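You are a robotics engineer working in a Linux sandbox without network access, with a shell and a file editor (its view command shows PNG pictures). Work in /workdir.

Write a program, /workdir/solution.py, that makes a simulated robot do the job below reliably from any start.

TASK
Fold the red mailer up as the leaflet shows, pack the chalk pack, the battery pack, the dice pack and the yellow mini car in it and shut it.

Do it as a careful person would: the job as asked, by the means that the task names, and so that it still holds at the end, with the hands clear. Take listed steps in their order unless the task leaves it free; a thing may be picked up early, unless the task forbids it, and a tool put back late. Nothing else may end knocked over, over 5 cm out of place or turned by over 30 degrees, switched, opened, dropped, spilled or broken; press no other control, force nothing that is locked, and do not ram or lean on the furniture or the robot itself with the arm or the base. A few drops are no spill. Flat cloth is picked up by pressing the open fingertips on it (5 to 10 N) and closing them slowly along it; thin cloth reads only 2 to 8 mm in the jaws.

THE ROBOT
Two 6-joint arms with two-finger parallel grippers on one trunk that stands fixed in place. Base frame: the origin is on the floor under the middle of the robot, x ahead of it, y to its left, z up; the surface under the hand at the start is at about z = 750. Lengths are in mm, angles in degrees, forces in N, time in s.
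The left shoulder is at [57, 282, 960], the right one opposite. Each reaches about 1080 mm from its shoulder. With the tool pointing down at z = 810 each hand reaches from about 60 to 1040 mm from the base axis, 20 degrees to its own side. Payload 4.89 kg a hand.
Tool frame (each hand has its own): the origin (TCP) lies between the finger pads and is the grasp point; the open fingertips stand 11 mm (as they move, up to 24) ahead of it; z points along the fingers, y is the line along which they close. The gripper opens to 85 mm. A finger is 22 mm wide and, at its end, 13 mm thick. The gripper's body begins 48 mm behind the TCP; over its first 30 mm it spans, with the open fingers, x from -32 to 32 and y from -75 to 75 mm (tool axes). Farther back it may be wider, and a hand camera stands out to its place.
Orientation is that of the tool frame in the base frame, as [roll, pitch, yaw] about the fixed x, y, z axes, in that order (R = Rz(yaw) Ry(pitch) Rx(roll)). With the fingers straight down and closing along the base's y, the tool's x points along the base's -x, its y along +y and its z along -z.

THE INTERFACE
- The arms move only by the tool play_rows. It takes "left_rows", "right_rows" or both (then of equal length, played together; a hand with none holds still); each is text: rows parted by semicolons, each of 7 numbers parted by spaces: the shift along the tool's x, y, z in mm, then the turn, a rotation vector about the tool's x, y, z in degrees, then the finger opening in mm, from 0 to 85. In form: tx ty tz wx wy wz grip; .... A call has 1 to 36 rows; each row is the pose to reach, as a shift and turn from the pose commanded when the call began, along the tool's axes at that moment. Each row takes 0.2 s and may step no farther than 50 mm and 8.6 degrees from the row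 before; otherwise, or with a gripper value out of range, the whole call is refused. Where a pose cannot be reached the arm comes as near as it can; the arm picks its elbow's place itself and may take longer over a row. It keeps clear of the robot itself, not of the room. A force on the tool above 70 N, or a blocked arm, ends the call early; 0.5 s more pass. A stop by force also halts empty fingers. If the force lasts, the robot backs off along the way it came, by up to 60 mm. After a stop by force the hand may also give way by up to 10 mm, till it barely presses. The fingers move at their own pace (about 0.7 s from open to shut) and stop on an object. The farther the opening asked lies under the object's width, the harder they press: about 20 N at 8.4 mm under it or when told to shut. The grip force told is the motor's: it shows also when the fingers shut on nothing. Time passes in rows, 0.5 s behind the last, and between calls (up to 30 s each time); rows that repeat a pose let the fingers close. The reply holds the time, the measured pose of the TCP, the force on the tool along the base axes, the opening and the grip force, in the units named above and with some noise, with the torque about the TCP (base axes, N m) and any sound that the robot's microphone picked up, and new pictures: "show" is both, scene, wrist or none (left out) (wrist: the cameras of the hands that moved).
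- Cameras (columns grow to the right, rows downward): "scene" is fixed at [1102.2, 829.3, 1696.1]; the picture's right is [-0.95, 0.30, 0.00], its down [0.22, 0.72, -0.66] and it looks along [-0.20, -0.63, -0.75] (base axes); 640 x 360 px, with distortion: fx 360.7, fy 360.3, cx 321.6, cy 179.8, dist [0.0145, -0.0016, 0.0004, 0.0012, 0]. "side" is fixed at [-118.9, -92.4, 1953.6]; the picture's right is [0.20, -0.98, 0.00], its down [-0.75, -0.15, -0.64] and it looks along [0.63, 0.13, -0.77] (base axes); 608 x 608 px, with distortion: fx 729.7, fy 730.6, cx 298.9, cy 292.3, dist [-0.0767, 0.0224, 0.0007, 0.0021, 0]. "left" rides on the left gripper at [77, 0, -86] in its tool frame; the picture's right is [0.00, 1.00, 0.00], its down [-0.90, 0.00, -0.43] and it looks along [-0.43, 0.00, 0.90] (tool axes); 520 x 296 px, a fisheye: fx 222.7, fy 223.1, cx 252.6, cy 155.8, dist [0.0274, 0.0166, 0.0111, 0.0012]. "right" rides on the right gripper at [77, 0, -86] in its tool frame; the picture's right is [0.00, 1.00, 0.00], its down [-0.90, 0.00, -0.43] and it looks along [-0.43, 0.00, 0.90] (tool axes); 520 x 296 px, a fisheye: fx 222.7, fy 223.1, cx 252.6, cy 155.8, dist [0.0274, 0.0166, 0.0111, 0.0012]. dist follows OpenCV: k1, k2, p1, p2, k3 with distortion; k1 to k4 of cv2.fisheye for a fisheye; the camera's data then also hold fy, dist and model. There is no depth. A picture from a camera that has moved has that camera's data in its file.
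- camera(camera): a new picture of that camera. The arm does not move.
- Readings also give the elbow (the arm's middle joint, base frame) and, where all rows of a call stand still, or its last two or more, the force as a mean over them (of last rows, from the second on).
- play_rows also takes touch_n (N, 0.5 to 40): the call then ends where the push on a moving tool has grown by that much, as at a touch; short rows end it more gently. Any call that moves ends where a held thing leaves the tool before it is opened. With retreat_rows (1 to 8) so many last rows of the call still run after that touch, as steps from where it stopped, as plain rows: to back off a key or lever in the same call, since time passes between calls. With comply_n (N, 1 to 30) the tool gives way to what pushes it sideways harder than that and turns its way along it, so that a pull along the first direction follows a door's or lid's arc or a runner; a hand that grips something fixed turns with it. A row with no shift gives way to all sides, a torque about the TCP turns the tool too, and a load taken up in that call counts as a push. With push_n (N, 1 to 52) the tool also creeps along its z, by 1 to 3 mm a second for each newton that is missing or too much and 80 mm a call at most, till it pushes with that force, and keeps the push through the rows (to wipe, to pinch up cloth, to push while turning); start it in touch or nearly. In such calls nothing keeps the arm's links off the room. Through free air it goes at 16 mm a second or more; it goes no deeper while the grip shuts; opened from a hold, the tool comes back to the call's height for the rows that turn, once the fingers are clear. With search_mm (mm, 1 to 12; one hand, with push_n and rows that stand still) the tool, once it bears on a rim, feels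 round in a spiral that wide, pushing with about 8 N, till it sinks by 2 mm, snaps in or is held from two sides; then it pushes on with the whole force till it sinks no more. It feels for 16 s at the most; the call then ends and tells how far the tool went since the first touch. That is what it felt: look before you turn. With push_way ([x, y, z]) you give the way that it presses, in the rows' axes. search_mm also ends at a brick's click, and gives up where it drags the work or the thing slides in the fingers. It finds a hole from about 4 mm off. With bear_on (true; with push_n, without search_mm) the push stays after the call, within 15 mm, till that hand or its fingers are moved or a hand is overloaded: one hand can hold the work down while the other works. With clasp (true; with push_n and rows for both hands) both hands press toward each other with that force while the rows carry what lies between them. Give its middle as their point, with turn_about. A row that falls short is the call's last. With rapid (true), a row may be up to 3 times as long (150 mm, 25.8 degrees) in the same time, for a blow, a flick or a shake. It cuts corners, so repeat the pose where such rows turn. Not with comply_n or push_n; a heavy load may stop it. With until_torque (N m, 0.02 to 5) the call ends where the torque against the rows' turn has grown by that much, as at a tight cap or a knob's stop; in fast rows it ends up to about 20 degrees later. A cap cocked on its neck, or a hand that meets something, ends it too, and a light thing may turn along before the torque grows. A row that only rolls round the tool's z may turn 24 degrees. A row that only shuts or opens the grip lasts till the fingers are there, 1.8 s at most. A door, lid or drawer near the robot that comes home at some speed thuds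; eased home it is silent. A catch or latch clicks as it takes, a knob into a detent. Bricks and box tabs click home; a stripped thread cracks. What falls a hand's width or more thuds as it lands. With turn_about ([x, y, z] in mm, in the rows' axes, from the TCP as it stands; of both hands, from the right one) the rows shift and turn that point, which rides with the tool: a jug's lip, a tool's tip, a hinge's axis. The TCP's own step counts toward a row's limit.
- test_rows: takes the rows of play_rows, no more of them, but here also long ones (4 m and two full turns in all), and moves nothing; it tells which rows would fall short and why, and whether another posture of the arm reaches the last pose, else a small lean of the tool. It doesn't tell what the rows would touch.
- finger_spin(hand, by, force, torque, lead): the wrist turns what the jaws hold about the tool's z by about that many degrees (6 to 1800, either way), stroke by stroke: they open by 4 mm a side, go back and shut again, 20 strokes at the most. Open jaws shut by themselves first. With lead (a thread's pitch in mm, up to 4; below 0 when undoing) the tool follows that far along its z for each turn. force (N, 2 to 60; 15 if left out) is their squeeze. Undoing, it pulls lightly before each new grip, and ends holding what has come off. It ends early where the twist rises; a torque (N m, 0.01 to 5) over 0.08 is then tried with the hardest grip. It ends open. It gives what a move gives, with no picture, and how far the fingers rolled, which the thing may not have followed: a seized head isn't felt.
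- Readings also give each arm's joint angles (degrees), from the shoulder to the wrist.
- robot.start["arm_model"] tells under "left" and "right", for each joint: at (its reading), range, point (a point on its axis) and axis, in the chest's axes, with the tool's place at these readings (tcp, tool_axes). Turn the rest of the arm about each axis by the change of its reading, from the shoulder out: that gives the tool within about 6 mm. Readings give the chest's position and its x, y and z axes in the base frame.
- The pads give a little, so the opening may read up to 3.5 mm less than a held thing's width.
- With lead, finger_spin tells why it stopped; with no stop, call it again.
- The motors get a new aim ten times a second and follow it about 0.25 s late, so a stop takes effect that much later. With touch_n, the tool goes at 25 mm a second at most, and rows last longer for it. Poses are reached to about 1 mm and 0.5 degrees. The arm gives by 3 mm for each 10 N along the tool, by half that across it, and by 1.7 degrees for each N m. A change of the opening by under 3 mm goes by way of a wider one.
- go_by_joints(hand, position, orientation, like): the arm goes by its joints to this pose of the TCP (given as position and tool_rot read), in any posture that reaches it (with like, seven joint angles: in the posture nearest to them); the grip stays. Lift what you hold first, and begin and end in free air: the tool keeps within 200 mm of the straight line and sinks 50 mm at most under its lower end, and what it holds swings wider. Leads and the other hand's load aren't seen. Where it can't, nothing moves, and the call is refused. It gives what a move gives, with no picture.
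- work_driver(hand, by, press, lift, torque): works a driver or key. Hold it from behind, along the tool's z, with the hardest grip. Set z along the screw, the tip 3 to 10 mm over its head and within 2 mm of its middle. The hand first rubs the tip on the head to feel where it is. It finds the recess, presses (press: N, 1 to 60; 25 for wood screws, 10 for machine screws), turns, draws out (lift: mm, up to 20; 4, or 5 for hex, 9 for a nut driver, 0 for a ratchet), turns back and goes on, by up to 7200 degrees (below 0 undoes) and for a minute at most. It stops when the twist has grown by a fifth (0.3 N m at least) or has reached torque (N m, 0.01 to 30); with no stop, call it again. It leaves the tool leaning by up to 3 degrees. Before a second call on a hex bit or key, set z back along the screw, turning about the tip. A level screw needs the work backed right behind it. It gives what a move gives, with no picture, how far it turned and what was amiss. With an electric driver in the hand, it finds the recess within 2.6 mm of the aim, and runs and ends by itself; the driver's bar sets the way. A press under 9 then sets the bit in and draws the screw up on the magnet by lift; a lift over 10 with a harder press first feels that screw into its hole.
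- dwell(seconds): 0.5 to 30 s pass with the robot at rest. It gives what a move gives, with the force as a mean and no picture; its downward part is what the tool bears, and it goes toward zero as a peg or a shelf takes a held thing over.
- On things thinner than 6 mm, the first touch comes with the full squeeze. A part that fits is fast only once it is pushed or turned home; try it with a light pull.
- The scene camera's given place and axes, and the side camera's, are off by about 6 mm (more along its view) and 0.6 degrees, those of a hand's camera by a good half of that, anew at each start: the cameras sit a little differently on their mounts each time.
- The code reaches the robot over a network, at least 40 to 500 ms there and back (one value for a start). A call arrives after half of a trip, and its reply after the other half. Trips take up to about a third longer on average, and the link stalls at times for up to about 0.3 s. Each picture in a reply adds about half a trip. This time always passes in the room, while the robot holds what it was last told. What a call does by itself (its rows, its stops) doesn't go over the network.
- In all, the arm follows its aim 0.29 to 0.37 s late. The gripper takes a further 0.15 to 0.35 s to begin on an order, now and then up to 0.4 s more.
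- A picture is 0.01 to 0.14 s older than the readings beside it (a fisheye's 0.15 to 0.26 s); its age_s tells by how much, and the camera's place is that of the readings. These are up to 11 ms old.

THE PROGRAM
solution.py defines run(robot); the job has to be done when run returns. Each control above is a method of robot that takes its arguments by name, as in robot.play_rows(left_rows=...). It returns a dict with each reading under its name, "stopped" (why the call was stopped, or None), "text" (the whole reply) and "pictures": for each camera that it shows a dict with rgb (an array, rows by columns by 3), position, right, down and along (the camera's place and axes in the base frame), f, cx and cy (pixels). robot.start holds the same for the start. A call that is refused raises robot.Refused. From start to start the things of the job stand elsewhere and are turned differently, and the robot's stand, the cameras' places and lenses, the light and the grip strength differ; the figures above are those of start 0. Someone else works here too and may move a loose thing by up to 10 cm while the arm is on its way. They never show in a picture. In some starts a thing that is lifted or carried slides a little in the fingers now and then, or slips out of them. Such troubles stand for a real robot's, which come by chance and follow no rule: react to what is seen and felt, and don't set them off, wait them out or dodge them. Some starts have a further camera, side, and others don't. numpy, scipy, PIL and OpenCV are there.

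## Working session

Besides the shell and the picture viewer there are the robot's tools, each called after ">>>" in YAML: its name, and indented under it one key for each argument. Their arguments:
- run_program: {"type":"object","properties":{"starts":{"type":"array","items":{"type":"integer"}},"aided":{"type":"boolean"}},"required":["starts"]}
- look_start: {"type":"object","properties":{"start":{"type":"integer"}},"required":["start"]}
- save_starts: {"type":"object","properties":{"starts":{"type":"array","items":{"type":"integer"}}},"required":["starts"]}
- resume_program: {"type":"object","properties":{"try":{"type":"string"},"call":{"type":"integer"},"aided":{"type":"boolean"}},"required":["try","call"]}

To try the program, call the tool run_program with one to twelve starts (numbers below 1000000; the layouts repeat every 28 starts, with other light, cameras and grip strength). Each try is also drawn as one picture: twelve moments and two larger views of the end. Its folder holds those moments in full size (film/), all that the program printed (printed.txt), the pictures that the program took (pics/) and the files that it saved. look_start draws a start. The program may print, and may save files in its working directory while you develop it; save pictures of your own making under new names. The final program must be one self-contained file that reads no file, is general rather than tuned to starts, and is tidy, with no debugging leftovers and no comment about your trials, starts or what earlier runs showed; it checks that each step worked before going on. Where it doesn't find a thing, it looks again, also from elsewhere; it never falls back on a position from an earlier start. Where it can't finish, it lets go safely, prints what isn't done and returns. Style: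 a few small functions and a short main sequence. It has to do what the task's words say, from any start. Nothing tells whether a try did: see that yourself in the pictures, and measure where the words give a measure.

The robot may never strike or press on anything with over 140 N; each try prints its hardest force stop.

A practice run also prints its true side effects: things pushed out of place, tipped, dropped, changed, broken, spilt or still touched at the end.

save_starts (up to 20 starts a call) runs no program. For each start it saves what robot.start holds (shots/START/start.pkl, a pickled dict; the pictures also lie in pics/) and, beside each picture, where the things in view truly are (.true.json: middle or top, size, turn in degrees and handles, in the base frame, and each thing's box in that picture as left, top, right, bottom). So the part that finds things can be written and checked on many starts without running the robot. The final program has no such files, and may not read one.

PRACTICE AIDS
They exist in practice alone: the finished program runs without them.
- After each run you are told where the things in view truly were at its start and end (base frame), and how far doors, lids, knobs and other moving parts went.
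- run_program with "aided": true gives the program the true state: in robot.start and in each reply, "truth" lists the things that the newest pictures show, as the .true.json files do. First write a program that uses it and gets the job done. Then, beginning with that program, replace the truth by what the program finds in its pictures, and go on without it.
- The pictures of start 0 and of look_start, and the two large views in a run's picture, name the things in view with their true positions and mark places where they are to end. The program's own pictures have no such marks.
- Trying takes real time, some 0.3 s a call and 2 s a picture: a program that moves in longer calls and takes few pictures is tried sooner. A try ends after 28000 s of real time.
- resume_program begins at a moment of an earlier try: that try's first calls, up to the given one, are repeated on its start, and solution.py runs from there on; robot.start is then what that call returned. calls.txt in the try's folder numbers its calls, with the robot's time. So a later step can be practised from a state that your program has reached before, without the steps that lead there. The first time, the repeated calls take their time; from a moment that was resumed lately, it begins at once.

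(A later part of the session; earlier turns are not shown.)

```bash
cd /workdir/src; wc -l *.py; cat mk.sh; cat 10_geometry.py 20_mailer.py 30_arms.py
```

```text
   179 10_geometry.py
   101 20_mailer.py
   129 30_arms.py
   173 40_robot.py
   407 50_seeing.py
   257 60_plan.py
    92 65_looking.py
   361 70_steps.py
   293 80_job.py
    47 aid.py
    89 dev.py
    25 fake.py
  2153 total
#!/bin/bash
cd /workdir/src; cat [1-9]*.py "$@" > ../solution.py; python3 -m py_compile ../solution.py && echo ok $(wc -l < ../solution.py)
"""Fold the red mailer, pack the four goods in it and shut it.

One hand pins the mailer to the table while the other works on a crease.  Before each step the mailer is
measured in the pictures and the step is rehearsed against a model of the arms and the room; where it
would not fit, the mailer is first slid to a better place.  Units are mm, degrees, N and s.
"""
import contextlib
import itertools
import re
from collections import namedtuple

import cv2
import numpy as np
from scipy import ndimage, sparse
from scipy.spatial import ConvexHull, cKDTree
from scipy.spatial.transform import Rotation

X, Y, Z = np.eye(3)
TABLE = 750.0
HANDS = ("left", "right")
CAMERAS = ("scene", *HANDS)
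OTHER = {"left": "right", "right": "left"}
BOTH = (1, -1)


class Trouble(Exception):
    """A step did not go as it should."""


# ---------------------------------------------------------------- geometry

def sin(degrees):
    return np.sin(np.radians(degrees))


def cos(degrees):
    return np.cos(np.radians(degrees))


def atan(y, x):
    return np.degrees(np.arctan2(y, x))


def wrap(degrees):
    return (degrees + 180) % 360 - 180


def vec(*parts):
    return np.array(parts, float)


def norm(v):
    return np.linalg.norm(v, axis=-1)


def unit(v):
    return v / norm(v)[..., None]


def dot(a, b):
    return (a * b).sum(-1)


def heading(degrees):
    return np.stack([cos(degrees), sin(degrees), 0 * degrees], -1)


def turn(axis, degrees):
    return Rotation.from_rotvec(np.multiply.outer(degrees, axis), degrees=True).as_matrix()


def axes(z, x):
    """Axes with this z and with x as near as may be to the given one."""
    z = unit(z)
    x = unit(x - z * (x @ z))
    return np.c_[x, np.cross(z, x), z]


class Pose:
    """A place and axes; for a tool also the finger opening."""

    def __init__(self, p, R, grip=0.0):
        self.p, self.R, self.grip = np.asarray(p, float), R, grip

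    def __matmul__(self, other):
        return Pose(self.p + self.R @ other.p, self.R @ other.R, other.grip)

    def inverse(self):
        return Pose(-self.R.T @ self.p, self.R.T)

    def apply(self, points):
        return self.p + points @ self.R.T

    def shifted(self, by):
        return Pose(self.p + by, self.R, self.grip)

    def backed(self, distance):
        return self.shifted(-distance * self.R[:, 2])

    def opened(self, grip):
        return Pose(self.p, self.R, grip)


WORLD = Pose((0, 0, 0), np.eye(3))


def on_table(x, y, yaw):
    return Pose((x, y, TABLE), turn(Z, yaw))


def apart(a, b):
    """How far two places (x, y, yaw) lie apart, with a degree counted as what it moves the mailer's rim."""
    x, y, yaw = (a - b).T
    return np.sqrt(x ** 2 + y ** 2 + (2.5 * wrap(yaw)) ** 2)


def placed(points, places):
    """The points of a thing that stands on the table, for each of the places (x, y, yaw)."""
    return at_height(places[:, :2], TABLE)[:, None] + points @ turn(Z, -places[:, 2])


def at_height(points, z):
    return np.c_[points, np.full(len(points), z)]


def in_batches(function, items, size):
    """What a function gives for many items, worked out for a few at a time."""
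    return np.hstack([function(items[i:i + size]) for i in range(0, len(items), size)] or [[]])


def rectangle(size):
    return [(s * size[0] / 2, t * size[1] / 2) for s, t in ((1, 1), (-1, 1), (-1, -1), (1, -1))]


def rim_of(outline, spacing):
    """Points along the sides of a polygon, and the outward direction at each."""
    corners = at_height(np.array(outline, float), 0)
    ahead = np.roll(corners, -1, 0)
    sense = np.sign(np.cross(corners, ahead)[:, 2].sum())
    points, outward = [], []
    for a, b in zip(corners, ahead):
        count = int(norm(b - a) / spacing) + 1
        points += [a + (b - a) * (i + .5) / count for i in range(count)]
        outward += [sense * np.cross(unit(b - a), Z)] * count
    return np.array(points), np.array(outward)


def between(poses, step=45, swing=8):
    """The poses after the first, with as many put between them as these limits ask for."""
    rows = []
    for a, b in zip(poses, poses[1:]):
        spin = Rotation.from_matrix(a.R.T @ b.R).as_rotvec(degrees=True)
        count = int(max(norm(b.p - a.p) / step, norm(spin) / swing)) + 1
        parts = np.arange(1, count + 1) / count
        rows += [Pose(a.p + t * (b.p - a.p), a.R @ R, a.grip + t * (b.grip - a.grip))
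                 for t, R in zip(parts, turn(spin, parts))]
    return rows


def finger_length(grip):
    """How far the fingertips stand ahead of the TCP."""
    return np.sqrt(57 ** 2 - (grip / 2 - 6) ** 2) - 32.7


def leaning(toward, degrees, camera):
    """Tool axes with the fingers down, the wrist tipped toward one side and the camera on another."""
    return axes(-Z * cos(degrees) - toward * sin(degrees), camera)


def tips(point, R, grip=0.0):
    """The tool pose that has the middle between the fingertips at the point."""
    return Pose(point - R[:, 2] * finger_length(grip), R, grip)


def outer_tip(point, out, lean, camera, slant=0.0):
    """The open tool, leaning outward and slanted sideways, with the end of the outer finger's pad at the point."""
    across, sideways = out * cos(lean) - Z * sin(lean), turn(out, slant)
    return tips(point + Z * 11 * abs(sin(slant)) - sideways @ across * 42.5, sideways @ leaning(out, lean, camera), 85)


# ---------------------------------------------------------------- the mailer
# Its frame lies on the table under the middle of the base, x to the right and y toward the lid.

CARD = 2.7
HALF_DEPTH, WALL, LID, WING_ROOT = 56.6, 58.5, 109.4, 91.8
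SIDE = {1: "right", -1: "left"}
Panel = namedtuple("Panel", "parent hinge out outline")


def cut_blank():
    """The panels of the flat blank, each with the crease on which it hangs."""
    def mirrored(half):
        return half + [(-x, y) for x, y in reversed(half)]

    def strip(x0, y0, x1, y1):
        return [(x0, -y0), (x1, -y1), (x1, y1), (x0, y0)]

    panels = {
        "base": Panel(None, None, None, mirrored([(103.2, -56.6), (103.2, 56.6)])),
        "front wall": Panel("base", -56.6 * Y, -Y, mirrored([(100, -56.6), (100, -115), (11.5, -115), (6, -105)])),
        "back wall": Panel("base", 56.6 * Y, Y, mirrored([(100, 56.6), (100, 115.1)])),
        "lid": Panel("back wall", 115.1 * Y, Y, mirrored([(91.8, 115.1), (91.8, 224.5)])),
        "tuck flap": Panel("lid", 224.5 * Y, Y, mirrored([(87.2, 224.5), (86.2, 260), (80, 271), (67, 276.3)])),
    }
    ear = [(100, 58.5), (151.5, 60), (151.5, 97), (126, 111), (100, 112.6)]
    wing = [(91.8, 116), (109, 123.5), (124, 137.5), (141, 163), (141, 199.5), (91.8, 217.3)]
    for s, side in SIDE.items():
        for name, parent, x, outline in (
                ("front ear", "front wall", 100, [(x, -y) for x, y in ear]),
                ("back ear", "back wall", 100, ear),
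                ("lid wing", "lid", WING_ROOT, wing),
                ("outer wall", "base", 103.2, strip(103.2, 56.6, 162.3, 56.6)),
                ("wall top", f"{side} outer wall", 162.3, strip(162.3, 53, 169.1, 53)),
                ("inner wall", f"{side} wall top", 169.1, strip(169.1, 53, 225, 50.3))):
            panels[f"{side} {name}"] = Panel(parent, s * x * X, s * X, [(s * x, y) for x, y in outline])
    return panels


def carried_by(name):
    """The panels that move when this one is folded."""
    return [name] + [far for near, panel in PANELS.items() if panel.parent == name for far in carried_by(near)]


def insides(spacing):
    """Evenly spread points inside each panel."""
    lattice = np.array(list(itertools.product(np.arange(-216, 217, spacing), np.arange(-110, 277, spacing), [1.0])))
    return {name: lattice[(lattice @ bounds.T).max(1) < 0] for name, bounds in BOUNDS.items()}


PANELS = cut_blank()
CREASES = list(PANELS)[1:]
RIMS = {name: rim_of(panel.outline, 7) for name, panel in PANELS.items()}
BOUNDS = {name: ConvexHull(panel.outline).equations for name, panel in PANELS.items()}
COARSE, FINE = insides(24), insides(8)
FACES = {name: np.vstack([COARSE[name], RIMS[name][0][::5], at_height(PANELS[name].outline, 1)]) for name in PANELS}


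def folded(angles):
    """The pose of each panel in the mailer's frame, for these angles of the creases."""
    poses = {"base": WORLD}
    turns = turn(np.cross([PANELS[name].out for name in CREASES], Z) * [[angles[name]] for name in CREASES], 1.0)
    for name, R in zip(CREASES, turns):
        hinge = PANELS[name].hinge + Z * CARD / 2
        poses[name] = poses[PANELS[name].parent] @ Pose(hinge - R @ hinge, R)
    return poses


class Mailer:
    """Where the mailer lies (x, y, yaw) and how far each of its creases is folded."""

    def __init__(self, place=(0, 0, 0), angles=()):
        self.place = vec(*place)
        self.angles = {**dict.fromkeys(CREASES, 0.0), **dict(angles)}

    @property
    def frame(self):
        return on_table(*self.place)

    def bent(self, angles):
        return Mailer(self.place, {**self.angles, **angles})

    def points(self, which=FACES):
        """Points all over the card, in the mailer's frame."""
        return np.vstack([pose.apply(which[name]) for name, pose in folded(self.angles).items()])

    def tree(self, angles=()):
        """A search tree of points all over the card, as it is and as it would be with these angles."""
        return cKDTree(np.vstack([self.points(), self.bent(dict(angles)).points()]))

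    @property
    def lid_lean(self):
        """How far the lid leans back from upright."""
        return 90 - self.angles["back wall"] - self.angles["lid"]

    def lid_axes(self, lean):
        """The middle of the lid's hinge, the way up the lid and the way out of its inner face, at this lean."""
        wall = self.angles["back wall"]
        hinge = vec(0, HALF_DEPTH + WALL * cos(wall), CARD / 2 + WALL * sin(wall))
        return hinge, vec(0, sin(lean), cos(lean)), vec(0, -cos(lean), sin(lean))


# ---------------------------------------------------------------- the arms and the room as solids

UPPER_ARM, FOREARM, WRIST_LINK, WRIST_OFFSET, WRIST_TO_TCP = 425.0, 392.2, 100.0, 134.0, 242.0
SHOULDER = {"left": vec(60, 420, 960), "right": vec(60, -420, 960)}
ARM_RADII = vec(84, 62, 62, 62, 50, 50, 50, 58, 46, 46, 48, 44, 42)
TOOL_RADII = vec(11, 11, 16, 16, 34, 34, 42, 24)
RADII = np.r_[ARM_RADII, TOOL_RADII]
KEEP_APART = RADII + np.r_[[8] * 8, 13, 8, 5, 0, -2, -5, -5, -5, -5, -3, -3, 2, -4]
TOOL, FOREARM_ON, LINKS = slice(len(ARM_RADII), None), slice(4, None), [0, *range(4, 10)]
Posture = namedtuple("Posture", "balls slack")


def tool_balls(grip):
    """Centres of balls that fill the gripper and its camera, in the tool's frame."""
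    finger, tip = grip / 2 + 5, finger_length(grip)
    return np.array([(0, finger, tip - 11), (0, -finger, tip - 11), (0, finger + 8, tip - 42),
                     (0, -finger - 8, tip - 42), (0, 38, -72), (0, -38, -72), (0, 0, -120), (77, 0, -90)])


def posture(name, poses, places=None):
    """An arm along a path, which is given in the base frame or else in the mailer's at each of the places.

    Gives the centres of balls that fill the arm and how far it stays from its limits, by place and pose.
    """
    origin, spin = np.zeros((1, 3)), np.eye(3)[None]
    if places is not None:
        origin, spin = at_height(places[:, :2], TABLE), turn(Z, places[:, 2])
    p = origin[:, None] + np.array([pose.p for pose in poses]) @ spin.transpose(0, 2, 1)
    R = spin[:, None] @ np.array([pose.R for pose in poses])
    hand, shoulder, z = (1 if name == "right" else -1), SHOULDER[name], R[..., 2]
    wrist = p - WRIST_TO_TCP * z
    reach = wrist - shoulder
    radius = np.maximum(norm(reach[..., :2]), WRIST_OFFSET)
    out = heading(atan(reach[..., 1], reach[..., 0]) - hand * np.degrees(np.arcsin(WRIST_OFFSET / radius)))
    inward = hand * np.cross(Z, out)
    pitch = atan(dot(z, out), -z[..., 2])[..., None]
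    link = out * cos(pitch) + Z * sin(pitch)
    knuckle = wrist - WRIST_LINK * link
    far, high = dot(knuckle - shoulder, out), knuckle[..., 2] - shoulder[2]
    span = np.hypot(far, high)
    bend = np.degrees(np.arccos(np.clip((span ** 2 - UPPER_ARM ** 2 - FOREARM ** 2) / (2 * UPPER_ARM * FOREARM), -1, 1)))
    lift = atan(far, high) - atan(FOREARM * sin(bend), UPPER_ARM + FOREARM * cos(bend))
    elbow = shoulder + UPPER_ARM * (out * sin(lift)[..., None] + Z * cos(lift)[..., None])
    cuff = knuckle - 127 * inward
    roll = atan(-dot(R[..., 0], np.cross(z, link)), -dot(R[..., 0], link))
    slack = np.min([UPPER_ARM + FOREARM - span, radius - WRIST_OFFSET - 50, 4 * (157.5 - bend), 4 * (lift + 90),
                    4 * (lift + bend + pitch[..., 0] + 60), 4 * (174 - abs(roll)), 400 * (.93 - abs(dot(z, inward))),
                    cuff[..., 2] - TABLE - 73], 0)
    slack[:, 1:][abs(np.diff(roll)) > 180] = -100
    arm = [shoulder + 138 * inward + t * (elbow - shoulder) for t in (0, .5, 1)]
    arm += [elbow + t * (cuff - elbow) for t in (0, .3, .55, .8, 1)]
    arm += [knuckle - 20 * link, knuckle + 30 * link, wrist - 20 * z, wrist + 30 * z, wrist + 80 * z]
    tool = p[..., None, :] + np.array([tool_balls(pose.grip) for pose in poses]) @ R.swapaxes(-1, -2)
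    return Posture(np.concatenate([np.stack(arm, -2), tool], -2).astype(np.float32), slack)


def gap_between(balls, still):
    """The least gap, by place, between an arm on its path and the other at rest."""
    squares = dot(balls, balls)[..., None] + dot(still, still)[..., None, :] - 2 * balls @ still.swapaxes(-1, -2)
    return (np.sqrt(np.maximum(squares.min(-3), 0)) - KEEP_APART[:, None] - KEEP_APART).min((-1, -2))


def gap_to_card(card, balls, places, part=LINKS):
    """The least gap, by place, between a part of an arm on its path and the points of the mailer in a tree."""
    local = (balls[..., part, :] - at_height(places[:, :2], TABLE)[:, None, None]) @ turn(Z, places[:, 2])[:, None]
    return (card.query(local, distance_upper_bound=120)[0] - RADII[part]).min((-1, -2))


class Solid:
    """A convex solid, bounded by planes, each given as a point and an outward normal."""

    def __init__(self, *planes):
        self.planes = planes
        self.normals = np.array([normal for _, normal in planes], np.float32)
        self.offsets = np.array([point @ normal for point, normal in planes], np.float32)

    def distance(self, points):
        return (self.normals @ points.reshape(-1, 3).T - self.offsets[:, None]).max(0).reshape(points.shape[:-1])


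def block(frame, size):
    """A block that stands on the frame's origin."""
    sides = [(frame.apply(s * axis * half), frame.R @ (s * axis))
             for axis, half in ((X, size[0] / 2), (Y, size[1] / 2)) for s in BOTH]
    return Solid(*sides, (frame.apply(Z * size[2]), Z))


DEPTH, SHEET, BOARD = 600, (420, 297), (150, 300, 9)
LEANING_SHEET = Pose(SHEET[1] / 2 * vec(0, sin(30), cos(30)), turn(X, 60))


def leaflet_sheet(place):
    return on_table(*place) @ LEANING_SHEET


class Room:
    """The places of the table's front edge, the leaflet and the board, and what has to keep clear of them."""

    def __init__(self, table, leaflet, board):
        self.table, self.leaflet, self.board = table, leaflet, board

    def solids(self):
        table, sheet = on_table(*self.table), leaflet_sheet(self.leaflet)
        tent = block(on_table(*self.leaflet) @ Pose(130 * Y, np.eye(3)), (SHEET[0], 260, 260))
        return (Solid((table.apply(DEPTH * Y), -table.R[:, 1])), Solid(*tent.planes, (sheet.p, sheet.R[:, 2])),
                block(on_table(0, 0, 0), (380, 1160, 60)), block(on_table(*self.board), (*BOARD[:2], 32)))

    def gap(self, points, radii=0.0, over_board=False):
        return np.min([solid.distance(points) for solid in self.solids()[:3 if over_board else 4]], 0) - radii

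    def support(self, points):
        """How far points lie within the table's front edge and between the things that stand on it."""
        x, y, _ = np.moveaxis(on_table(*self.table).inverse().apply(points), -1, 0)
        ends = on_table(*self.table).inverse().apply(at_height(np.array([self.leaflet[:2], self.board[:2]]), TABLE))[:, 0]
        return np.minimum(y, np.minimum(x - ends.min() + 80, ends.max() + 80 - x))

    def margin(self, arm):
        """How far an arm stays from its limits and from the room, by place."""
        return np.minimum(arm.slack, self.gap(arm.balls, RADII).min(-1)).min(-1)

    def mailer_margin(self, mailer, places, over_board=False):
        """How far the mailer stays from other things and its base from the table's edge, by place."""
        def margin(some):
            gaps = self.gap(placed(points, some), 0, over_board)
            return np.minimum(gaps.min(-1), self.support(placed(FACES["base"], some)).min(-1))

        points = mailer.points()
        return in_batches(margin, places, 500)
```

```bash
cd /workdir/src; cat 40_robot.py 70_steps.py
```

```text
# ---------------------------------------------------------------- moving the hands

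class Rig:
    """The robot, its latest readings and what is known of the room and the mailer."""

    def __init__(self, robot):
        self.robot, self.readings, self.heard = robot, dict(robot.start), ""
        self.room, self.mailer, self.expected = None, Mailer(), {}
        self.mounts = {camera: np.zeros(6) for camera in CAMERAS}
        self.hands = {name: Hand(self, name) for name in HANDS}

    def call(self, control, **arguments):
        reply = getattr(self.robot, control)(**arguments)
        self.readings.update(reply)
        self.heard += " ".join(re.findall(r"heard:.*", reply["text"]))
        return reply


class Hand:
    """One hand.  Poses and directions are in the mailer's frame unless another is named."""

    def __init__(self, rig, name):
        self.rig, self.name = rig, name
        self.aim = self.measured().opened(min(self.opening, 85))

    def reading(self, what):
        return np.array(self.rig.readings[f"{self.name}_{what}"], float)

    @property
    def opening(self):
        return float(self.reading("opening"))

    @property
    def here(self):
        return self.rig.mailer.frame.inverse() @ self.aim

    def measured(self):
        return Pose(self.reading("position"), Rotation.from_euler("xyz", self.reading("tool_rot"), True).as_matrix())

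    def felt(self, direction):
        """The force on the tool along a direction."""
        return self.reading("wrist_force") @ self.rig.mailer.frame.R @ direction

    def take_stock(self):
        """Work out the commanded pose anew from the measured one and from how the arm gives under load."""
        pose = self.measured()
        load = pose.R.T @ self.reading("wrist_force")
        give = load * (.17, .17, .3) if norm(load) > 2.5 else np.zeros(3)
        self.aim = pose.shifted(-pose.R @ give).opened(self.aim.grip)

    def one_call(self, rows):
        """How many of the rows fit in one call, and that call's argument."""
        steps = [self.aim.inverse() @ row for row in rows[:36]]
        count = max(1, len(list(itertools.takewhile(lambda step: np.trace(step.R) > -.7, steps))))
        table = [(*step.p, *Rotation.from_matrix(step.R).as_rotvec(degrees=True), np.clip(step.grip, 0, 85)) for step in steps]
        return count, {f"{self.name}_rows": "; ".join(" ".join(f"{number:.2f}" for number in row) for row in table[:count])}

    def can_follow(self, path):
        """Whether the robot itself finds the path clear of its body and of the other arm."""
        return "would meet" not in self.rig.robot.test_rows(**self.one_call(path)[1])["text"]

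    def play(self, rows, laden=False, **options):
        """Play rows in the base frame, in as many calls as it takes.  Tells whether a touch ended them.

        Card that slides off a finger counts with the robot as a thing lost, which matters only to a laden hand.
        """
        while rows:
            count, text = self.one_call(rows)
            reply = self.rig.call("play_rows", **text, **options)
            self.aim, stopped, short = rows[count - 1], reply["stopped"], "out of reach" in reply["text"]
            if stopped or short or "push_n" in options:
                self.take_stock()
            if stopped and "held thing left" in stopped and not laden:
                done = int(re.search(r"row (\d+)", stopped).group(1))
                rows = between([self.aim, rows[done - 1]]) + rows[done:]
            elif stopped and "touch_n" in options:
                return True
            elif stopped:
                raise Trouble(f"the {self.name} arm was stopped: {stopped}")
            else:
                self.require(not short or norm(self.aim.p - rows[count - 1].p) < 6, f"the {self.name} hand fell short")
                rows = rows[count:]
        return False

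    def move(self, *poses, step=45, hold=0, frame=None, **options):
        frame = frame or self.rig.mailer.frame
        rows = between([self.aim] + [frame @ pose for pose in poses], step)
        return self.play(rows + rows[-1:] * hold, **options)

    def arrive(self, *poses, frame=None):
        """Move through free air and make sure of where the hand has come to."""
        self.move(*poses, frame=frame)
        goal = self.aim
        self.take_stock()
        if norm(self.aim.p - goal.p) > 3.5:
            self.move(goal, frame=WORLD)
            self.take_stock()
        self.require(norm(self.aim.p - goal.p) < 7, f"the {self.name} hand fell short")

    def travel(self, pose, frame=None):
        """Go to a pose in free air by a way that is clear of everything."""
        goal = (frame or self.rig.mailer.frame) @ pose
        self.arrive(*clear_way(self.rig, self.name, goal, 200), frame=WORLD)

    def grip(self, opening, hold=2):
        self.move(self.here.opened(opening), hold=hold)

    def press(self, force, rows=6, aside=0.0, **options):
        way = [float(part) for part in self.aim.R.T @ -Z]
        self.play([self.aim.shifted(aside)] * rows, push_n=force, push_way=way, **options)

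    def bear_down(self, force):
        """Press straight down, give way to any sideways strain, and go on pressing while the other hand works."""
        self.press(force, 8, bear_on=True)
        self.press(force, 4, self.reading("wrist_force") * (.15, .15, 0), bear_on=True)

    def ease_off(self):
        self.move(self.measured().shifted(Z * 18).opened(self.aim.grip), frame=WORLD)
        self.take_stock()

    def wait(self, seconds):
        self.rig.call("dwell", seconds=seconds)

    def look(self, expected=(), tolerance=16):
        """Measure the mailer again, which has to lie about where it lay when the step was planned."""
        before = self.rig.mailer.place
        measure(self.rig, shoot(self.rig), dict(expected))
        self.require(apart(self.rig.mailer.place, before) < tolerance, "the mailer has moved")

    def back_out(self):
        """Let go, and draw the fingers out of whatever they were doing."""
        self.take_stock()
        if self.reading("grasp_force") > 3 and self.opening > 1:
            self.grip(min(85, self.opening + 16))
        low = 210 - (self.aim.p[2] - TABLE)
        if low > 0:
            self.move(self.aim.backed(min(low, 70)), self.aim.backed(min(low, 70)).shifted(Z * low / 2), frame=WORLD, step=15)

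    def require(self, condition, complaint):
        if not condition:
            raise Trouble(complaint)


class Rehearsal:
    """Stands in for a hand: notes the poses that a step asks for and has everything go well."""

    opening = 0.0

    def __init__(self):
        self.poses, self.footing = [], []

    @property
    def here(self):
        return self.poses[-1]

    def move(self, *poses, **options):
        self.poses += poses

    arrive = travel = move

    def press(self, force, rows=6):
        """Note the fingers that need the table under them.  Before the front wall the other finger will do."""
        self.footing += [tip for tip in self.here.apply(tool_balls(self.here.grip)[:2]) if tip[1] > -HALF_DEPTH]

    def felt(self, direction):
        return 20.0

    def nothing(self, *arguments, **options):
        pass

    grip = ease_off = wait = look = require = nothing


# ---------------------------------------------------------------- folding
# A crease springs back by a good third, so each is bent well past square and held there for a while.

def pin(x, y, bearing, lean, camera=None):
    """The poses over and on a spot of the base where the shut fingers hold it down."""
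    toward = heading(bearing)
    spot = tips(vec(x, y, CARD + 5 + 7 * sin(lean)), leaning(toward, lean, toward if camera is None else camera))
    return [spot.shifted(Z * 130), spot]


def nip(hand, edge, out, radius, camera, slant=0):
    """Raise a flat edge a little: press a finger pad against it and lift by friction."""
    def beside(gap, height, lean=2.5):
        return outer_tip(edge + gap * out + height * Z, out, lean, camera, slant)

    def lifted(angle, squeeze):
        return touch.shifted(Z * (2 + radius * sin(angle)) - out * (squeeze + radius * (1 - cos(angle))))

    hand.travel(beside(8, 75))
    for gap, lean in ((7, 2.5), (5, 1.3), (6, 2.5), (4, 1)):
        hand.look()
        hand.arrive(beside(8, 14, lean))
        hand.move(beside(gap, 4.5, lean))
        hand.press(4)
        hand.move(*(hand.here.shifted(-out * gone) for gone in range(2, 24, 2)), touch_n=7)
        touch, squeeze = hand.here, 6.0
        for _ in range(3):
            hand.move(touch.shifted(-out * squeeze), step=1.6, hold=1)
            if hand.felt(out) > 13:
                break
            squeeze += np.clip((15.5 - hand.felt(out)) / 2.2, 1, 4)
        hand.move(*(lifted(angle, squeeze) for angle in np.linspace(200 / radius, 36, 7)))
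        caught = hand.felt(out) > 2
        hand.move(lifted(28, .8 * squeeze), lifted(20, .5 * squeeze), lifted(14, -15), lifted(14, -25), beside(15, 55))
        if caught:
            return
    raise Trouble("the edge slips off the finger")


def scoop(hand, edge, out, radius, camera, top, slant=0):
    """Get a finger under a raised edge and swing it up."""
    def at(angle, clear=0):
        height = radius * np.radians(angle)
        under = np.interp(height, (0, 5, 15, 30, 50), (3, 5, 8, 11, 13)) - clear
        point = edge - out * radius + Z * 3 + (out * cos(angle) + Z * sin(angle)) * (radius - under)
        return outer_tip(point, out, np.interp(height, (0, 15), (15, 30)), camera, slant)

    hand.look()
    hand.arrive(at(0, 12).shifted(Z * 45), at(0, 12).shifted(Z * 8))
    hand.move(at(0, 10), at(0), *(at(angle) for angle in np.linspace(250 / radius, top, 2 + top // 7)), hold=5)
    hand.move(*(at(angle) for angle in np.arange(top, .3 * top, -8)), at(.3 * top, 25), at(.3 * top, 35))
    hand.arrive(at(0, 25).shifted(Z * (radius * sin(top / 2) + 25)))


def sweeper(x, out, camera):
    """Poses of the shut fingers behind the front or back wall, by angle and distance from its crease."""
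    def at(angle, radius=46, lean=None, aside=0):
        lean = np.clip(42 - .6 * (angle - 80), 0, 42) if lean is None else lean
        point = (x + aside) * X + out * (HALF_DEPTH + radius * cos(angle)) + Z * radius * sin(angle)
        return tips(point + 11 * (out * cos(lean) - Z * sin(lean)), leaning(out, lean, camera))
    return at


def raise_front(hand, mailer, x, camera, slants):
    edge = vec(x, -HALF_DEPTH - WALL, 0)
    if mailer.angles["front wall"] < 9:
        nip(hand, edge, -Y, WALL, camera, slants[0])
    else:
        hand.travel(outer_tip(edge - 12 * Y + 75 * Z, -Y, 15, camera, slants[1]))
    scoop(hand, edge, -Y, WALL, camera, 95, slants[1])


def fold_back(hand, mailer, s, camera):
    """Lift the lid by a wing, go under it and sweep the back wall over."""
    at, wing = sweeper(67 * s, Y, camera), 50 * s
    if mailer.angles["back wall"] < 12:
        nip(hand, vec(117 * s, 211, 0), Y, 97, camera)
        scoop(hand, vec(117 * s, 212.5, 0), Y, 156, camera, 60)
    hand.travel(at(25, 205, 15, wing))
    hand.look({"back wall": 18, "lid": 10})
    hand.require(mailer.angles["back wall"] > 8, "the lid is still flat")
    hand.arrive(at(8, 185, 15, wing))
    under_wing = ((8, 150, 15), (20, 143, 25), (35, 138, 30), (50, 136, 35), (65, 134, 40), (80, 132, 42))
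    hand.move(*(at(*spot, wing) for spot in under_wing), at(82, 120, 42), at(85, 80, 42), at(88, 48, 38), step=20)
    hand.move(*(at(angle) for angle in (*range(100, 160, 10), 158, 164, 170)))
    hand.wait(20)
    hand.move(*(at(angle) for angle in range(160, 70, -10)), at(72), at(65, 100, 45), at(50, 150, 30))


def fold_front(hand, mailer, x, camera):
    at = sweeper(x, -Y, camera)
    hand.travel(at(40, 130))
    hand.look()
    hand.arrive(at(26, 90))
    hand.move(at(22, 50), *(at(angle) for angle in (*range(40, 164, 12), 164)))
    hand.wait(20)
    hand.move(*(at(angle) for angle in (145, 135, 120, 105, 90, 72)), at(60, 115))


def fold_ears(hand, mailer, s):
    """Sweep the two ears of one side in with the shut fingers."""
    R = turn(X, 10) @ leaning(s * X, 40, -Y)
    for end, name in ((-1, "front"), (1, "back")):
        def spot(x, y, z):
            return tips(vec(s * x, end * y, z), R)

        def at(angle):
            return spot(100 + 34 * cos(angle) + 13 * sin(angle), HALF_DEPTH - 34 * sin(angle) + 13 * cos(angle), 15)

        if mailer.angles[f"{SIDE[s]} {name} ear"] > 70:
            continue
        hand.travel(spot(175, 112, 75))
        hand.look()
        hand.arrive(spot(150, 112, 35))
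        hand.move(spot(137, 108, 15), spot(137, 75, 15), *(at(angle) for angle in range(45, 151, 15)), step=25)
        hand.wait(5)
        hand.move(*(at(angle) for angle in range(135, 59, -15)), spot(165, 25, 50), spot(180, 25, 90))


def roll_side(hand, mailer, s):
    """Stand the outer wall up and roll the inner wall over the ears; stroke and then press its tabs home."""
    def at(x, z, lean=0, grip=0):
        return tips(vec(s * x, 0, z), leaning(s * X, lean, -Y), grip)

    def under_strip(angle, radius, lean):
        return at(116 + radius * cos(angle), radius * sin(angle) - 10, lean, 35)

    outer, top, inner = (f"{SIDE[s]} {part}" for part in ("outer wall", "wall top", "inner wall"))
    if mailer.angles[outer] < 32:
        nip(hand, 225.5 * s * X, s * X, 57, -Y)
        scoop(hand, 225.5 * s * X, s * X, 122, -Y, 108)
        hand.look({outer: 46, inner: 9})
        hand.require(mailer.angles[outer] > 32, "the side strip is still flat")
    if mailer.angles[top] + mailer.angles[inner] < 50:
        angle = np.clip(mailer.angles[outer], 42, 60) - 10
        hand.travel(under_strip(angle + 5, 150, 20))
        hand.look()
        hand.move(under_strip(angle, 125, 28), under_strip(angle + 8, 108, 34), at(165, 75, 40, 35), at(125, 80, 45, 35), step=20)
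        hand.move(at(100, 68, 42, 35), at(92, 55, 38, 35), step=8)
    else:
        behind_curl = at(95 + WALL * cos(mailer.angles[outer]), min(55, 8 + WALL * sin(mailer.angles[outer])), 42, 50)
        hand.travel(behind_curl.backed(60))
        hand.look()
        hand.move(behind_curl, at(92, 55, 38, 35), step=8)
    hand.move(at(90, 40, 20, 35), at(88, 22, 5, 36), at(88, 11, 0, 36), step=8)
    hand.move(*(at(105.5 - grip / 2, 11 + .15 * (36 - grip), 0, grip) for grip in range(33, 8, -3)), at(100, 15), hold=6)
    hand.press(32, rows=10)
    hand.wait(2)
    hand.move(at(100, 8, 0, 22), hold=3)
    hand.arrive(at(100, 78, 0, 22))
    hand.grip(0, hold=3)
    hand.move(at(99, 66))
    hand.press(25, rows=9)
    hand.ease_off()
    hand.arrive(at(115, 115))


LID_STOP = 24.0


def lid_stop(s):
    """The poses of a hand that holds the base down while the lid lies against its body."""
    spot = tips(vec(-18 * s, -14, CARD + 8), leaning(Y, LID_STOP, -Y))
    ahead = tips(vec(-18 * s, -25, 130), leaning(Y, 0, -Y))
    return [ahead, tips(vec(-18 * s, -25, 40), leaning(Y, 10, -Y)), spot]


def fold_wing(hand, mailer, s):
    """Push a wing round with one finger while the other passes well behind the lid, then squeeze wing and lid."""
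    hinge, up, inside = mailer.lid_axes(LID_STOP + 1.5)
    R = axes(-s * X * sin(44) - up * cos(44), s * X)

    def at(out, ahead, grip=38, height=55):
        return tips(hinge + s * X * (WING_ROOT + out) + inside * (ahead - grip / 2) + up * height, R, grip)

    arc = ((34, -26), (34, -12), (35, 0), (33, 12), (25, 23), (13, 27), (-2, 27))
    hand.travel(at(95, -25, 50, 80))
    hand.look()
    hand.arrive(at(60, -28, 50))
    hand.move(*(at(*spot, 50) for spot in arc), at(-4, 27), at(-6, 27), at(-8, 27), at(-27, 27), step=8)
    hand.move(at(-27, 11, 13), hold=4)
    hand.wait(14)
    hand.move(at(-27, 28), at(40, 28), step=8)
    hand.arrive(at(85, 28, height=85))


def fold_tuck(hand, mailer, x, camera):
    """Pinch the tuck flap and crease it, though not so far that it loses the spring that keeps the lid shut."""
    def at(angle, lean, distance=20, grip=0):
        hinge, up, inside = mailer.lid_axes(lean)
        along = up * cos(angle) + inside * sin(angle)
        return tips(hinge + up * LID + along * distance + x * X, axes(-along, camera), grip)

    hand.travel(at(mailer.angles["tuck flap"], mailer.lid_lean, 85, 40))
    hand.look({name: mailer.angles[name] for name in ("lid", "tuck flap")})
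    angle, lean = mailer.angles["tuck flap"], mailer.lid_lean
    hand.arrive(at(angle, lean, 66, 40))
    hand.move(at(angle, lean, 20, 40))
    hand.grip(0, hold=3)
    hand.move(*(at(angle + (110 - angle) * t, lean + (45 - lean) * min(1, 1.5 * t)) for t in np.linspace(0, 1, 16)))
    hand.wait(1)
    hand.move(*(at(110 - 45 * t, 45 - 12 * t) for t in np.linspace(0, 1, 8)))
    hand.grip(30, hold=3)
    hand.arrive(at(65, 33, 95, 30))


# ---------------------------------------------------------------- packing and shutting

BITE = 4.0


def grasp(rig, name, spot, span):
    """The better of the two grasps across a spot, with the fingertips on the table's level."""
    def merit(pose):
        arm = posture(name, [pose.shifted(Z * 40), pose.shifted(Z * 120)])
        card = gap_to_card(rig.mailer.tree(), arm.balls, rig.mailer.place[None], TOOL)
        return min(rig.room.margin(arm)[0], card[0], 15) + np.trace(pose.R.T @ rig.hands[name].aim.R)

    return max((tips(spot.p, axes(-Z, s * spot.R[:, 0]), min(span + 20, 85)) for s in BOTH), key=merit)


def hover(rig, name, good, onward):
    """Come down over a good till it is seen to lie right below.  Gives where it and the others lie."""
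    hand, spots = rig.hands[name], search(rig, name, good)
    for _ in range(5):
        above = grasp(rig, name, spots[good], good.size[1]).shifted(Z * 100)
        make_room(rig, name, [above.shifted(-Z * 100), *between([above, *onward], 80, 40)])
        hand.travel(above, WORLD)
        aimed, spots = spots[good], search(rig, name, good)
        if norm(spots[good].p - aimed.p) < 12 and norm(hand.aim.p - above.p) < 8:
            hand.arrive(grasp(rig, name, spots[good], good.size[1]).shifted(Z * 45), frame=WORLD)
            close_up = spot_good(*shoot(rig, [name]), rig.room, good)
            if close_up and norm(close_up.p - spots[good].p) < 9:
                return spots
            hand.arrive(above, frame=WORLD)
            spots = search(rig, name, good)
    raise Trouble(f"the {good.name} does not stay put")


def shift_for_room(room, spots, good):
    """By how much a good has to be moved on the board for the fingers to fit in between it and the others."""
    def gaps(points):
        others = [block(spot, other.size).distance(points + Z).min(-1) for other, spot in spots.items() if other != good]
        return np.min([np.full(len(points), 8.0), *others], 0)

    shifts = np.array([(x, y, 0) for x in range(-60, 61, 10) for y in range(-60, 61, 10)], float)
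    body, fingers = (spots[good].apply(rim_of(rectangle(size), 8)[0]) + shifts[:, None]
                     for size in (good.size, (24, good.size[1] + 46)))
    if gaps(fingers)[norm(shifts).argmin()] > 0:
        return None
    overhang = block(on_table(*room.board), BOARD).distance(body).max(-1).clip(min=0)
    return shifts[np.argmax(np.minimum(gaps(body), gaps(fingers)) - overhang - norm(shifts) / 15)]


def take(rig, name, spot, span):
    """Feel for what a good lies on, be it the table, the board or another good, and take it across this span."""
    hand, low = rig.hands[name], grasp(rig, name, spot, span)
    hand.arrive(low.shifted(Z * 45), frame=WORLD)
    hand.move(low.shifted(-Z * 3), touch_n=3, step=4, frame=WORLD)
    floor = hand.measured().p[2] - low.p[2]
    hand.require(floor < BOARD[2] + 24, "something is in the way of the fingers")
    held = tips(spot.p + Z * (floor + BITE), low.R, span)
    hand.move(held.opened(low.grip), held.opened(0), hold=5, frame=WORLD)
    hand.require(hand.opening > 12, "the fingers have missed")
    return held.opened(0)


def put_back(rig, name, held):
    """Set a good down where it was taken or, if the hand cannot get there, on whatever is below."""
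    hand, above = rig.hands[name], held.shifted(Z * 60)
    with contextlib.suppress(Trouble):
        make_room(rig, name, between([hand.aim, hand.aim.shifted(Z * 100), above], 80, 40))
        hand.move(hand.aim.shifted(Z * 60), frame=WORLD)
        hand.travel(above, WORLD)
    hand.move(hand.aim.shifted(Z * (held.p[2] - BOARD[2] - 5 - hand.aim.p[2])), touch_n=3, step=4, frame=WORLD)
    hand.grip(hand.opening + 14, hold=3)


def put_in(hand, mailer, good):
    """Set a good down in the mailer, then shove it to the left to make room for the next."""
    width = good.size[1]

    def at(x, height, grip=0, span=width):
        return tips(vec(x, 3, CARD + BITE + height), axes(-Z, -Y), span).opened(grip)

    hand.travel(at(good.set_down, 105))
    hand.look()
    hand.require(hand.opening > 12, f"the {good.name} has slipped out")
    hand.arrive(at(good.set_down, 80))
    hand.move(at(good.set_down, -2), touch_n=3, step=5)
    hand.require(hand.here.p[2] < at(0, 30).p[2], f"the {good.name} does not go in")
    hand.grip(max(width, hand.opening) + 6, hold=3)
    hand.move(hand.here.shifted(Z * 34), step=10)
    if good.shove_to is not None:
        start, end = good.set_down + width / 2 + 20, good.shove_to + width / 2 + 13
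        hand.grip(0, hold=3)
        hand.move(at(start, 34, span=0), at(start, 1, span=0), at(end, 1, span=0), at(end + 6, 1, span=0), step=8)
    hand.arrive(hand.here.shifted(Z * 110))


def wall_pin(s):
    """The poses of a hand that holds the mailer down by the top of a side wall, clear of the lid."""
    R, across = leaning(s * X, 48, -Y), s * X * cos(48) - Z * sin(48)
    return [tips(vec(s * x, -5, z) + across * 18, R, 36) for x, z in ((125, 130), (101.2, 85), (101.2, 65))]


def shut_lid(hand, mailer, x, camera):
    """Straddle lid and tuck flap: one fingertip brings the lid down, the other steers the flap behind the wall."""
    span, reach = 46.0, 36.0

    def at(gape, back, lean=0, grip=85):
        hinge, up, inside = mailer.bent({"back wall": 91}).lid_axes(gape - 90)
        across = -Y * cos(lean) - Z * sin(lean)
        corner = hinge + up * (LID + CARD / 2) + x * X - inside * CARD / 2
        point = corner - up * back
        point = point + across * min(0, (corner - point) @ across)
        return tips(point + across * grip / 2, leaning(-Y, lean, camera), grip)

    def steering(gape, tuck):
        back = np.sqrt(span ** 2 - (reach * sin(tuck)) ** 2) - reach * cos(tuck)
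        return at(gape, back, atan(reach * sin(tuck), back + reach * cos(tuck)) - gape, span), back

    gape = 90 + mailer.lid_lean
    if gape > 55:
        hand.travel(at(gape + 10, 10).shifted(Z * 70))
        hand.look({"lid": mailer.angles["lid"]})
        gape = 90 + mailer.lid_lean
        hand.arrive(at(gape + 10, 10))
        lowering = (at(g, np.interp(g, (35, 90), (16, 10))) for g in np.linspace(gape, 35, 16))
        hand.require(not hand.move(*lowering, touch_n=22), "something is in the way of the lid")
        hand.move(*(at(35, 16, grip=grip) for grip in np.linspace(85, span, 11)[1:]), hold=2)
    else:
        hand.travel(at(35, 16, grip=span).shifted(Z * 70))
        hand.look()
        hand.move(at(35, 16, grip=span), step=6)
    hand.move(*(steering(35, tuck)[0] for tuck in range(62, 115, 4)))
    hand.move(*(steering(g, 114)[0] for g in range(33, 24, -2)), steering(23, 112)[0], steering(22, 108)[0])
    back = steering(22, 108)[1]
    hand.move(*(at(21, back, lean, span + 24 - lean) for lean in (20, 16, 12, 8, 4, 0)))
    hand.move(*(at(g, back, grip=70) for g in range(18, -1, -3)))
    hand.press(10)
    hand.wait(3)
    hand.move(hand.here.shifted(Z * 15), step=3)
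    hand.arrive(hand.here.shifted(Z * 90))


def press_lid(hand, mailer, camera):
    """Press on the lid and feel whether it goes all the way down."""
    def at(z):
        return tips(vec(0, -35, z), axes(-Z, camera))

    hand.travel(at(150))
    hand.look()
    hand.arrive(at(95))
    hand.move(at(WALL), touch_n=4, step=5)
    hand.press(12)
    hand.require(hand.here.p[2] < at(WALL + 3).p[2], "the lid does not go down")
    hand.wait(10)
    hand.move(at(75), step=3)
    hand.arrive(at(150))
```

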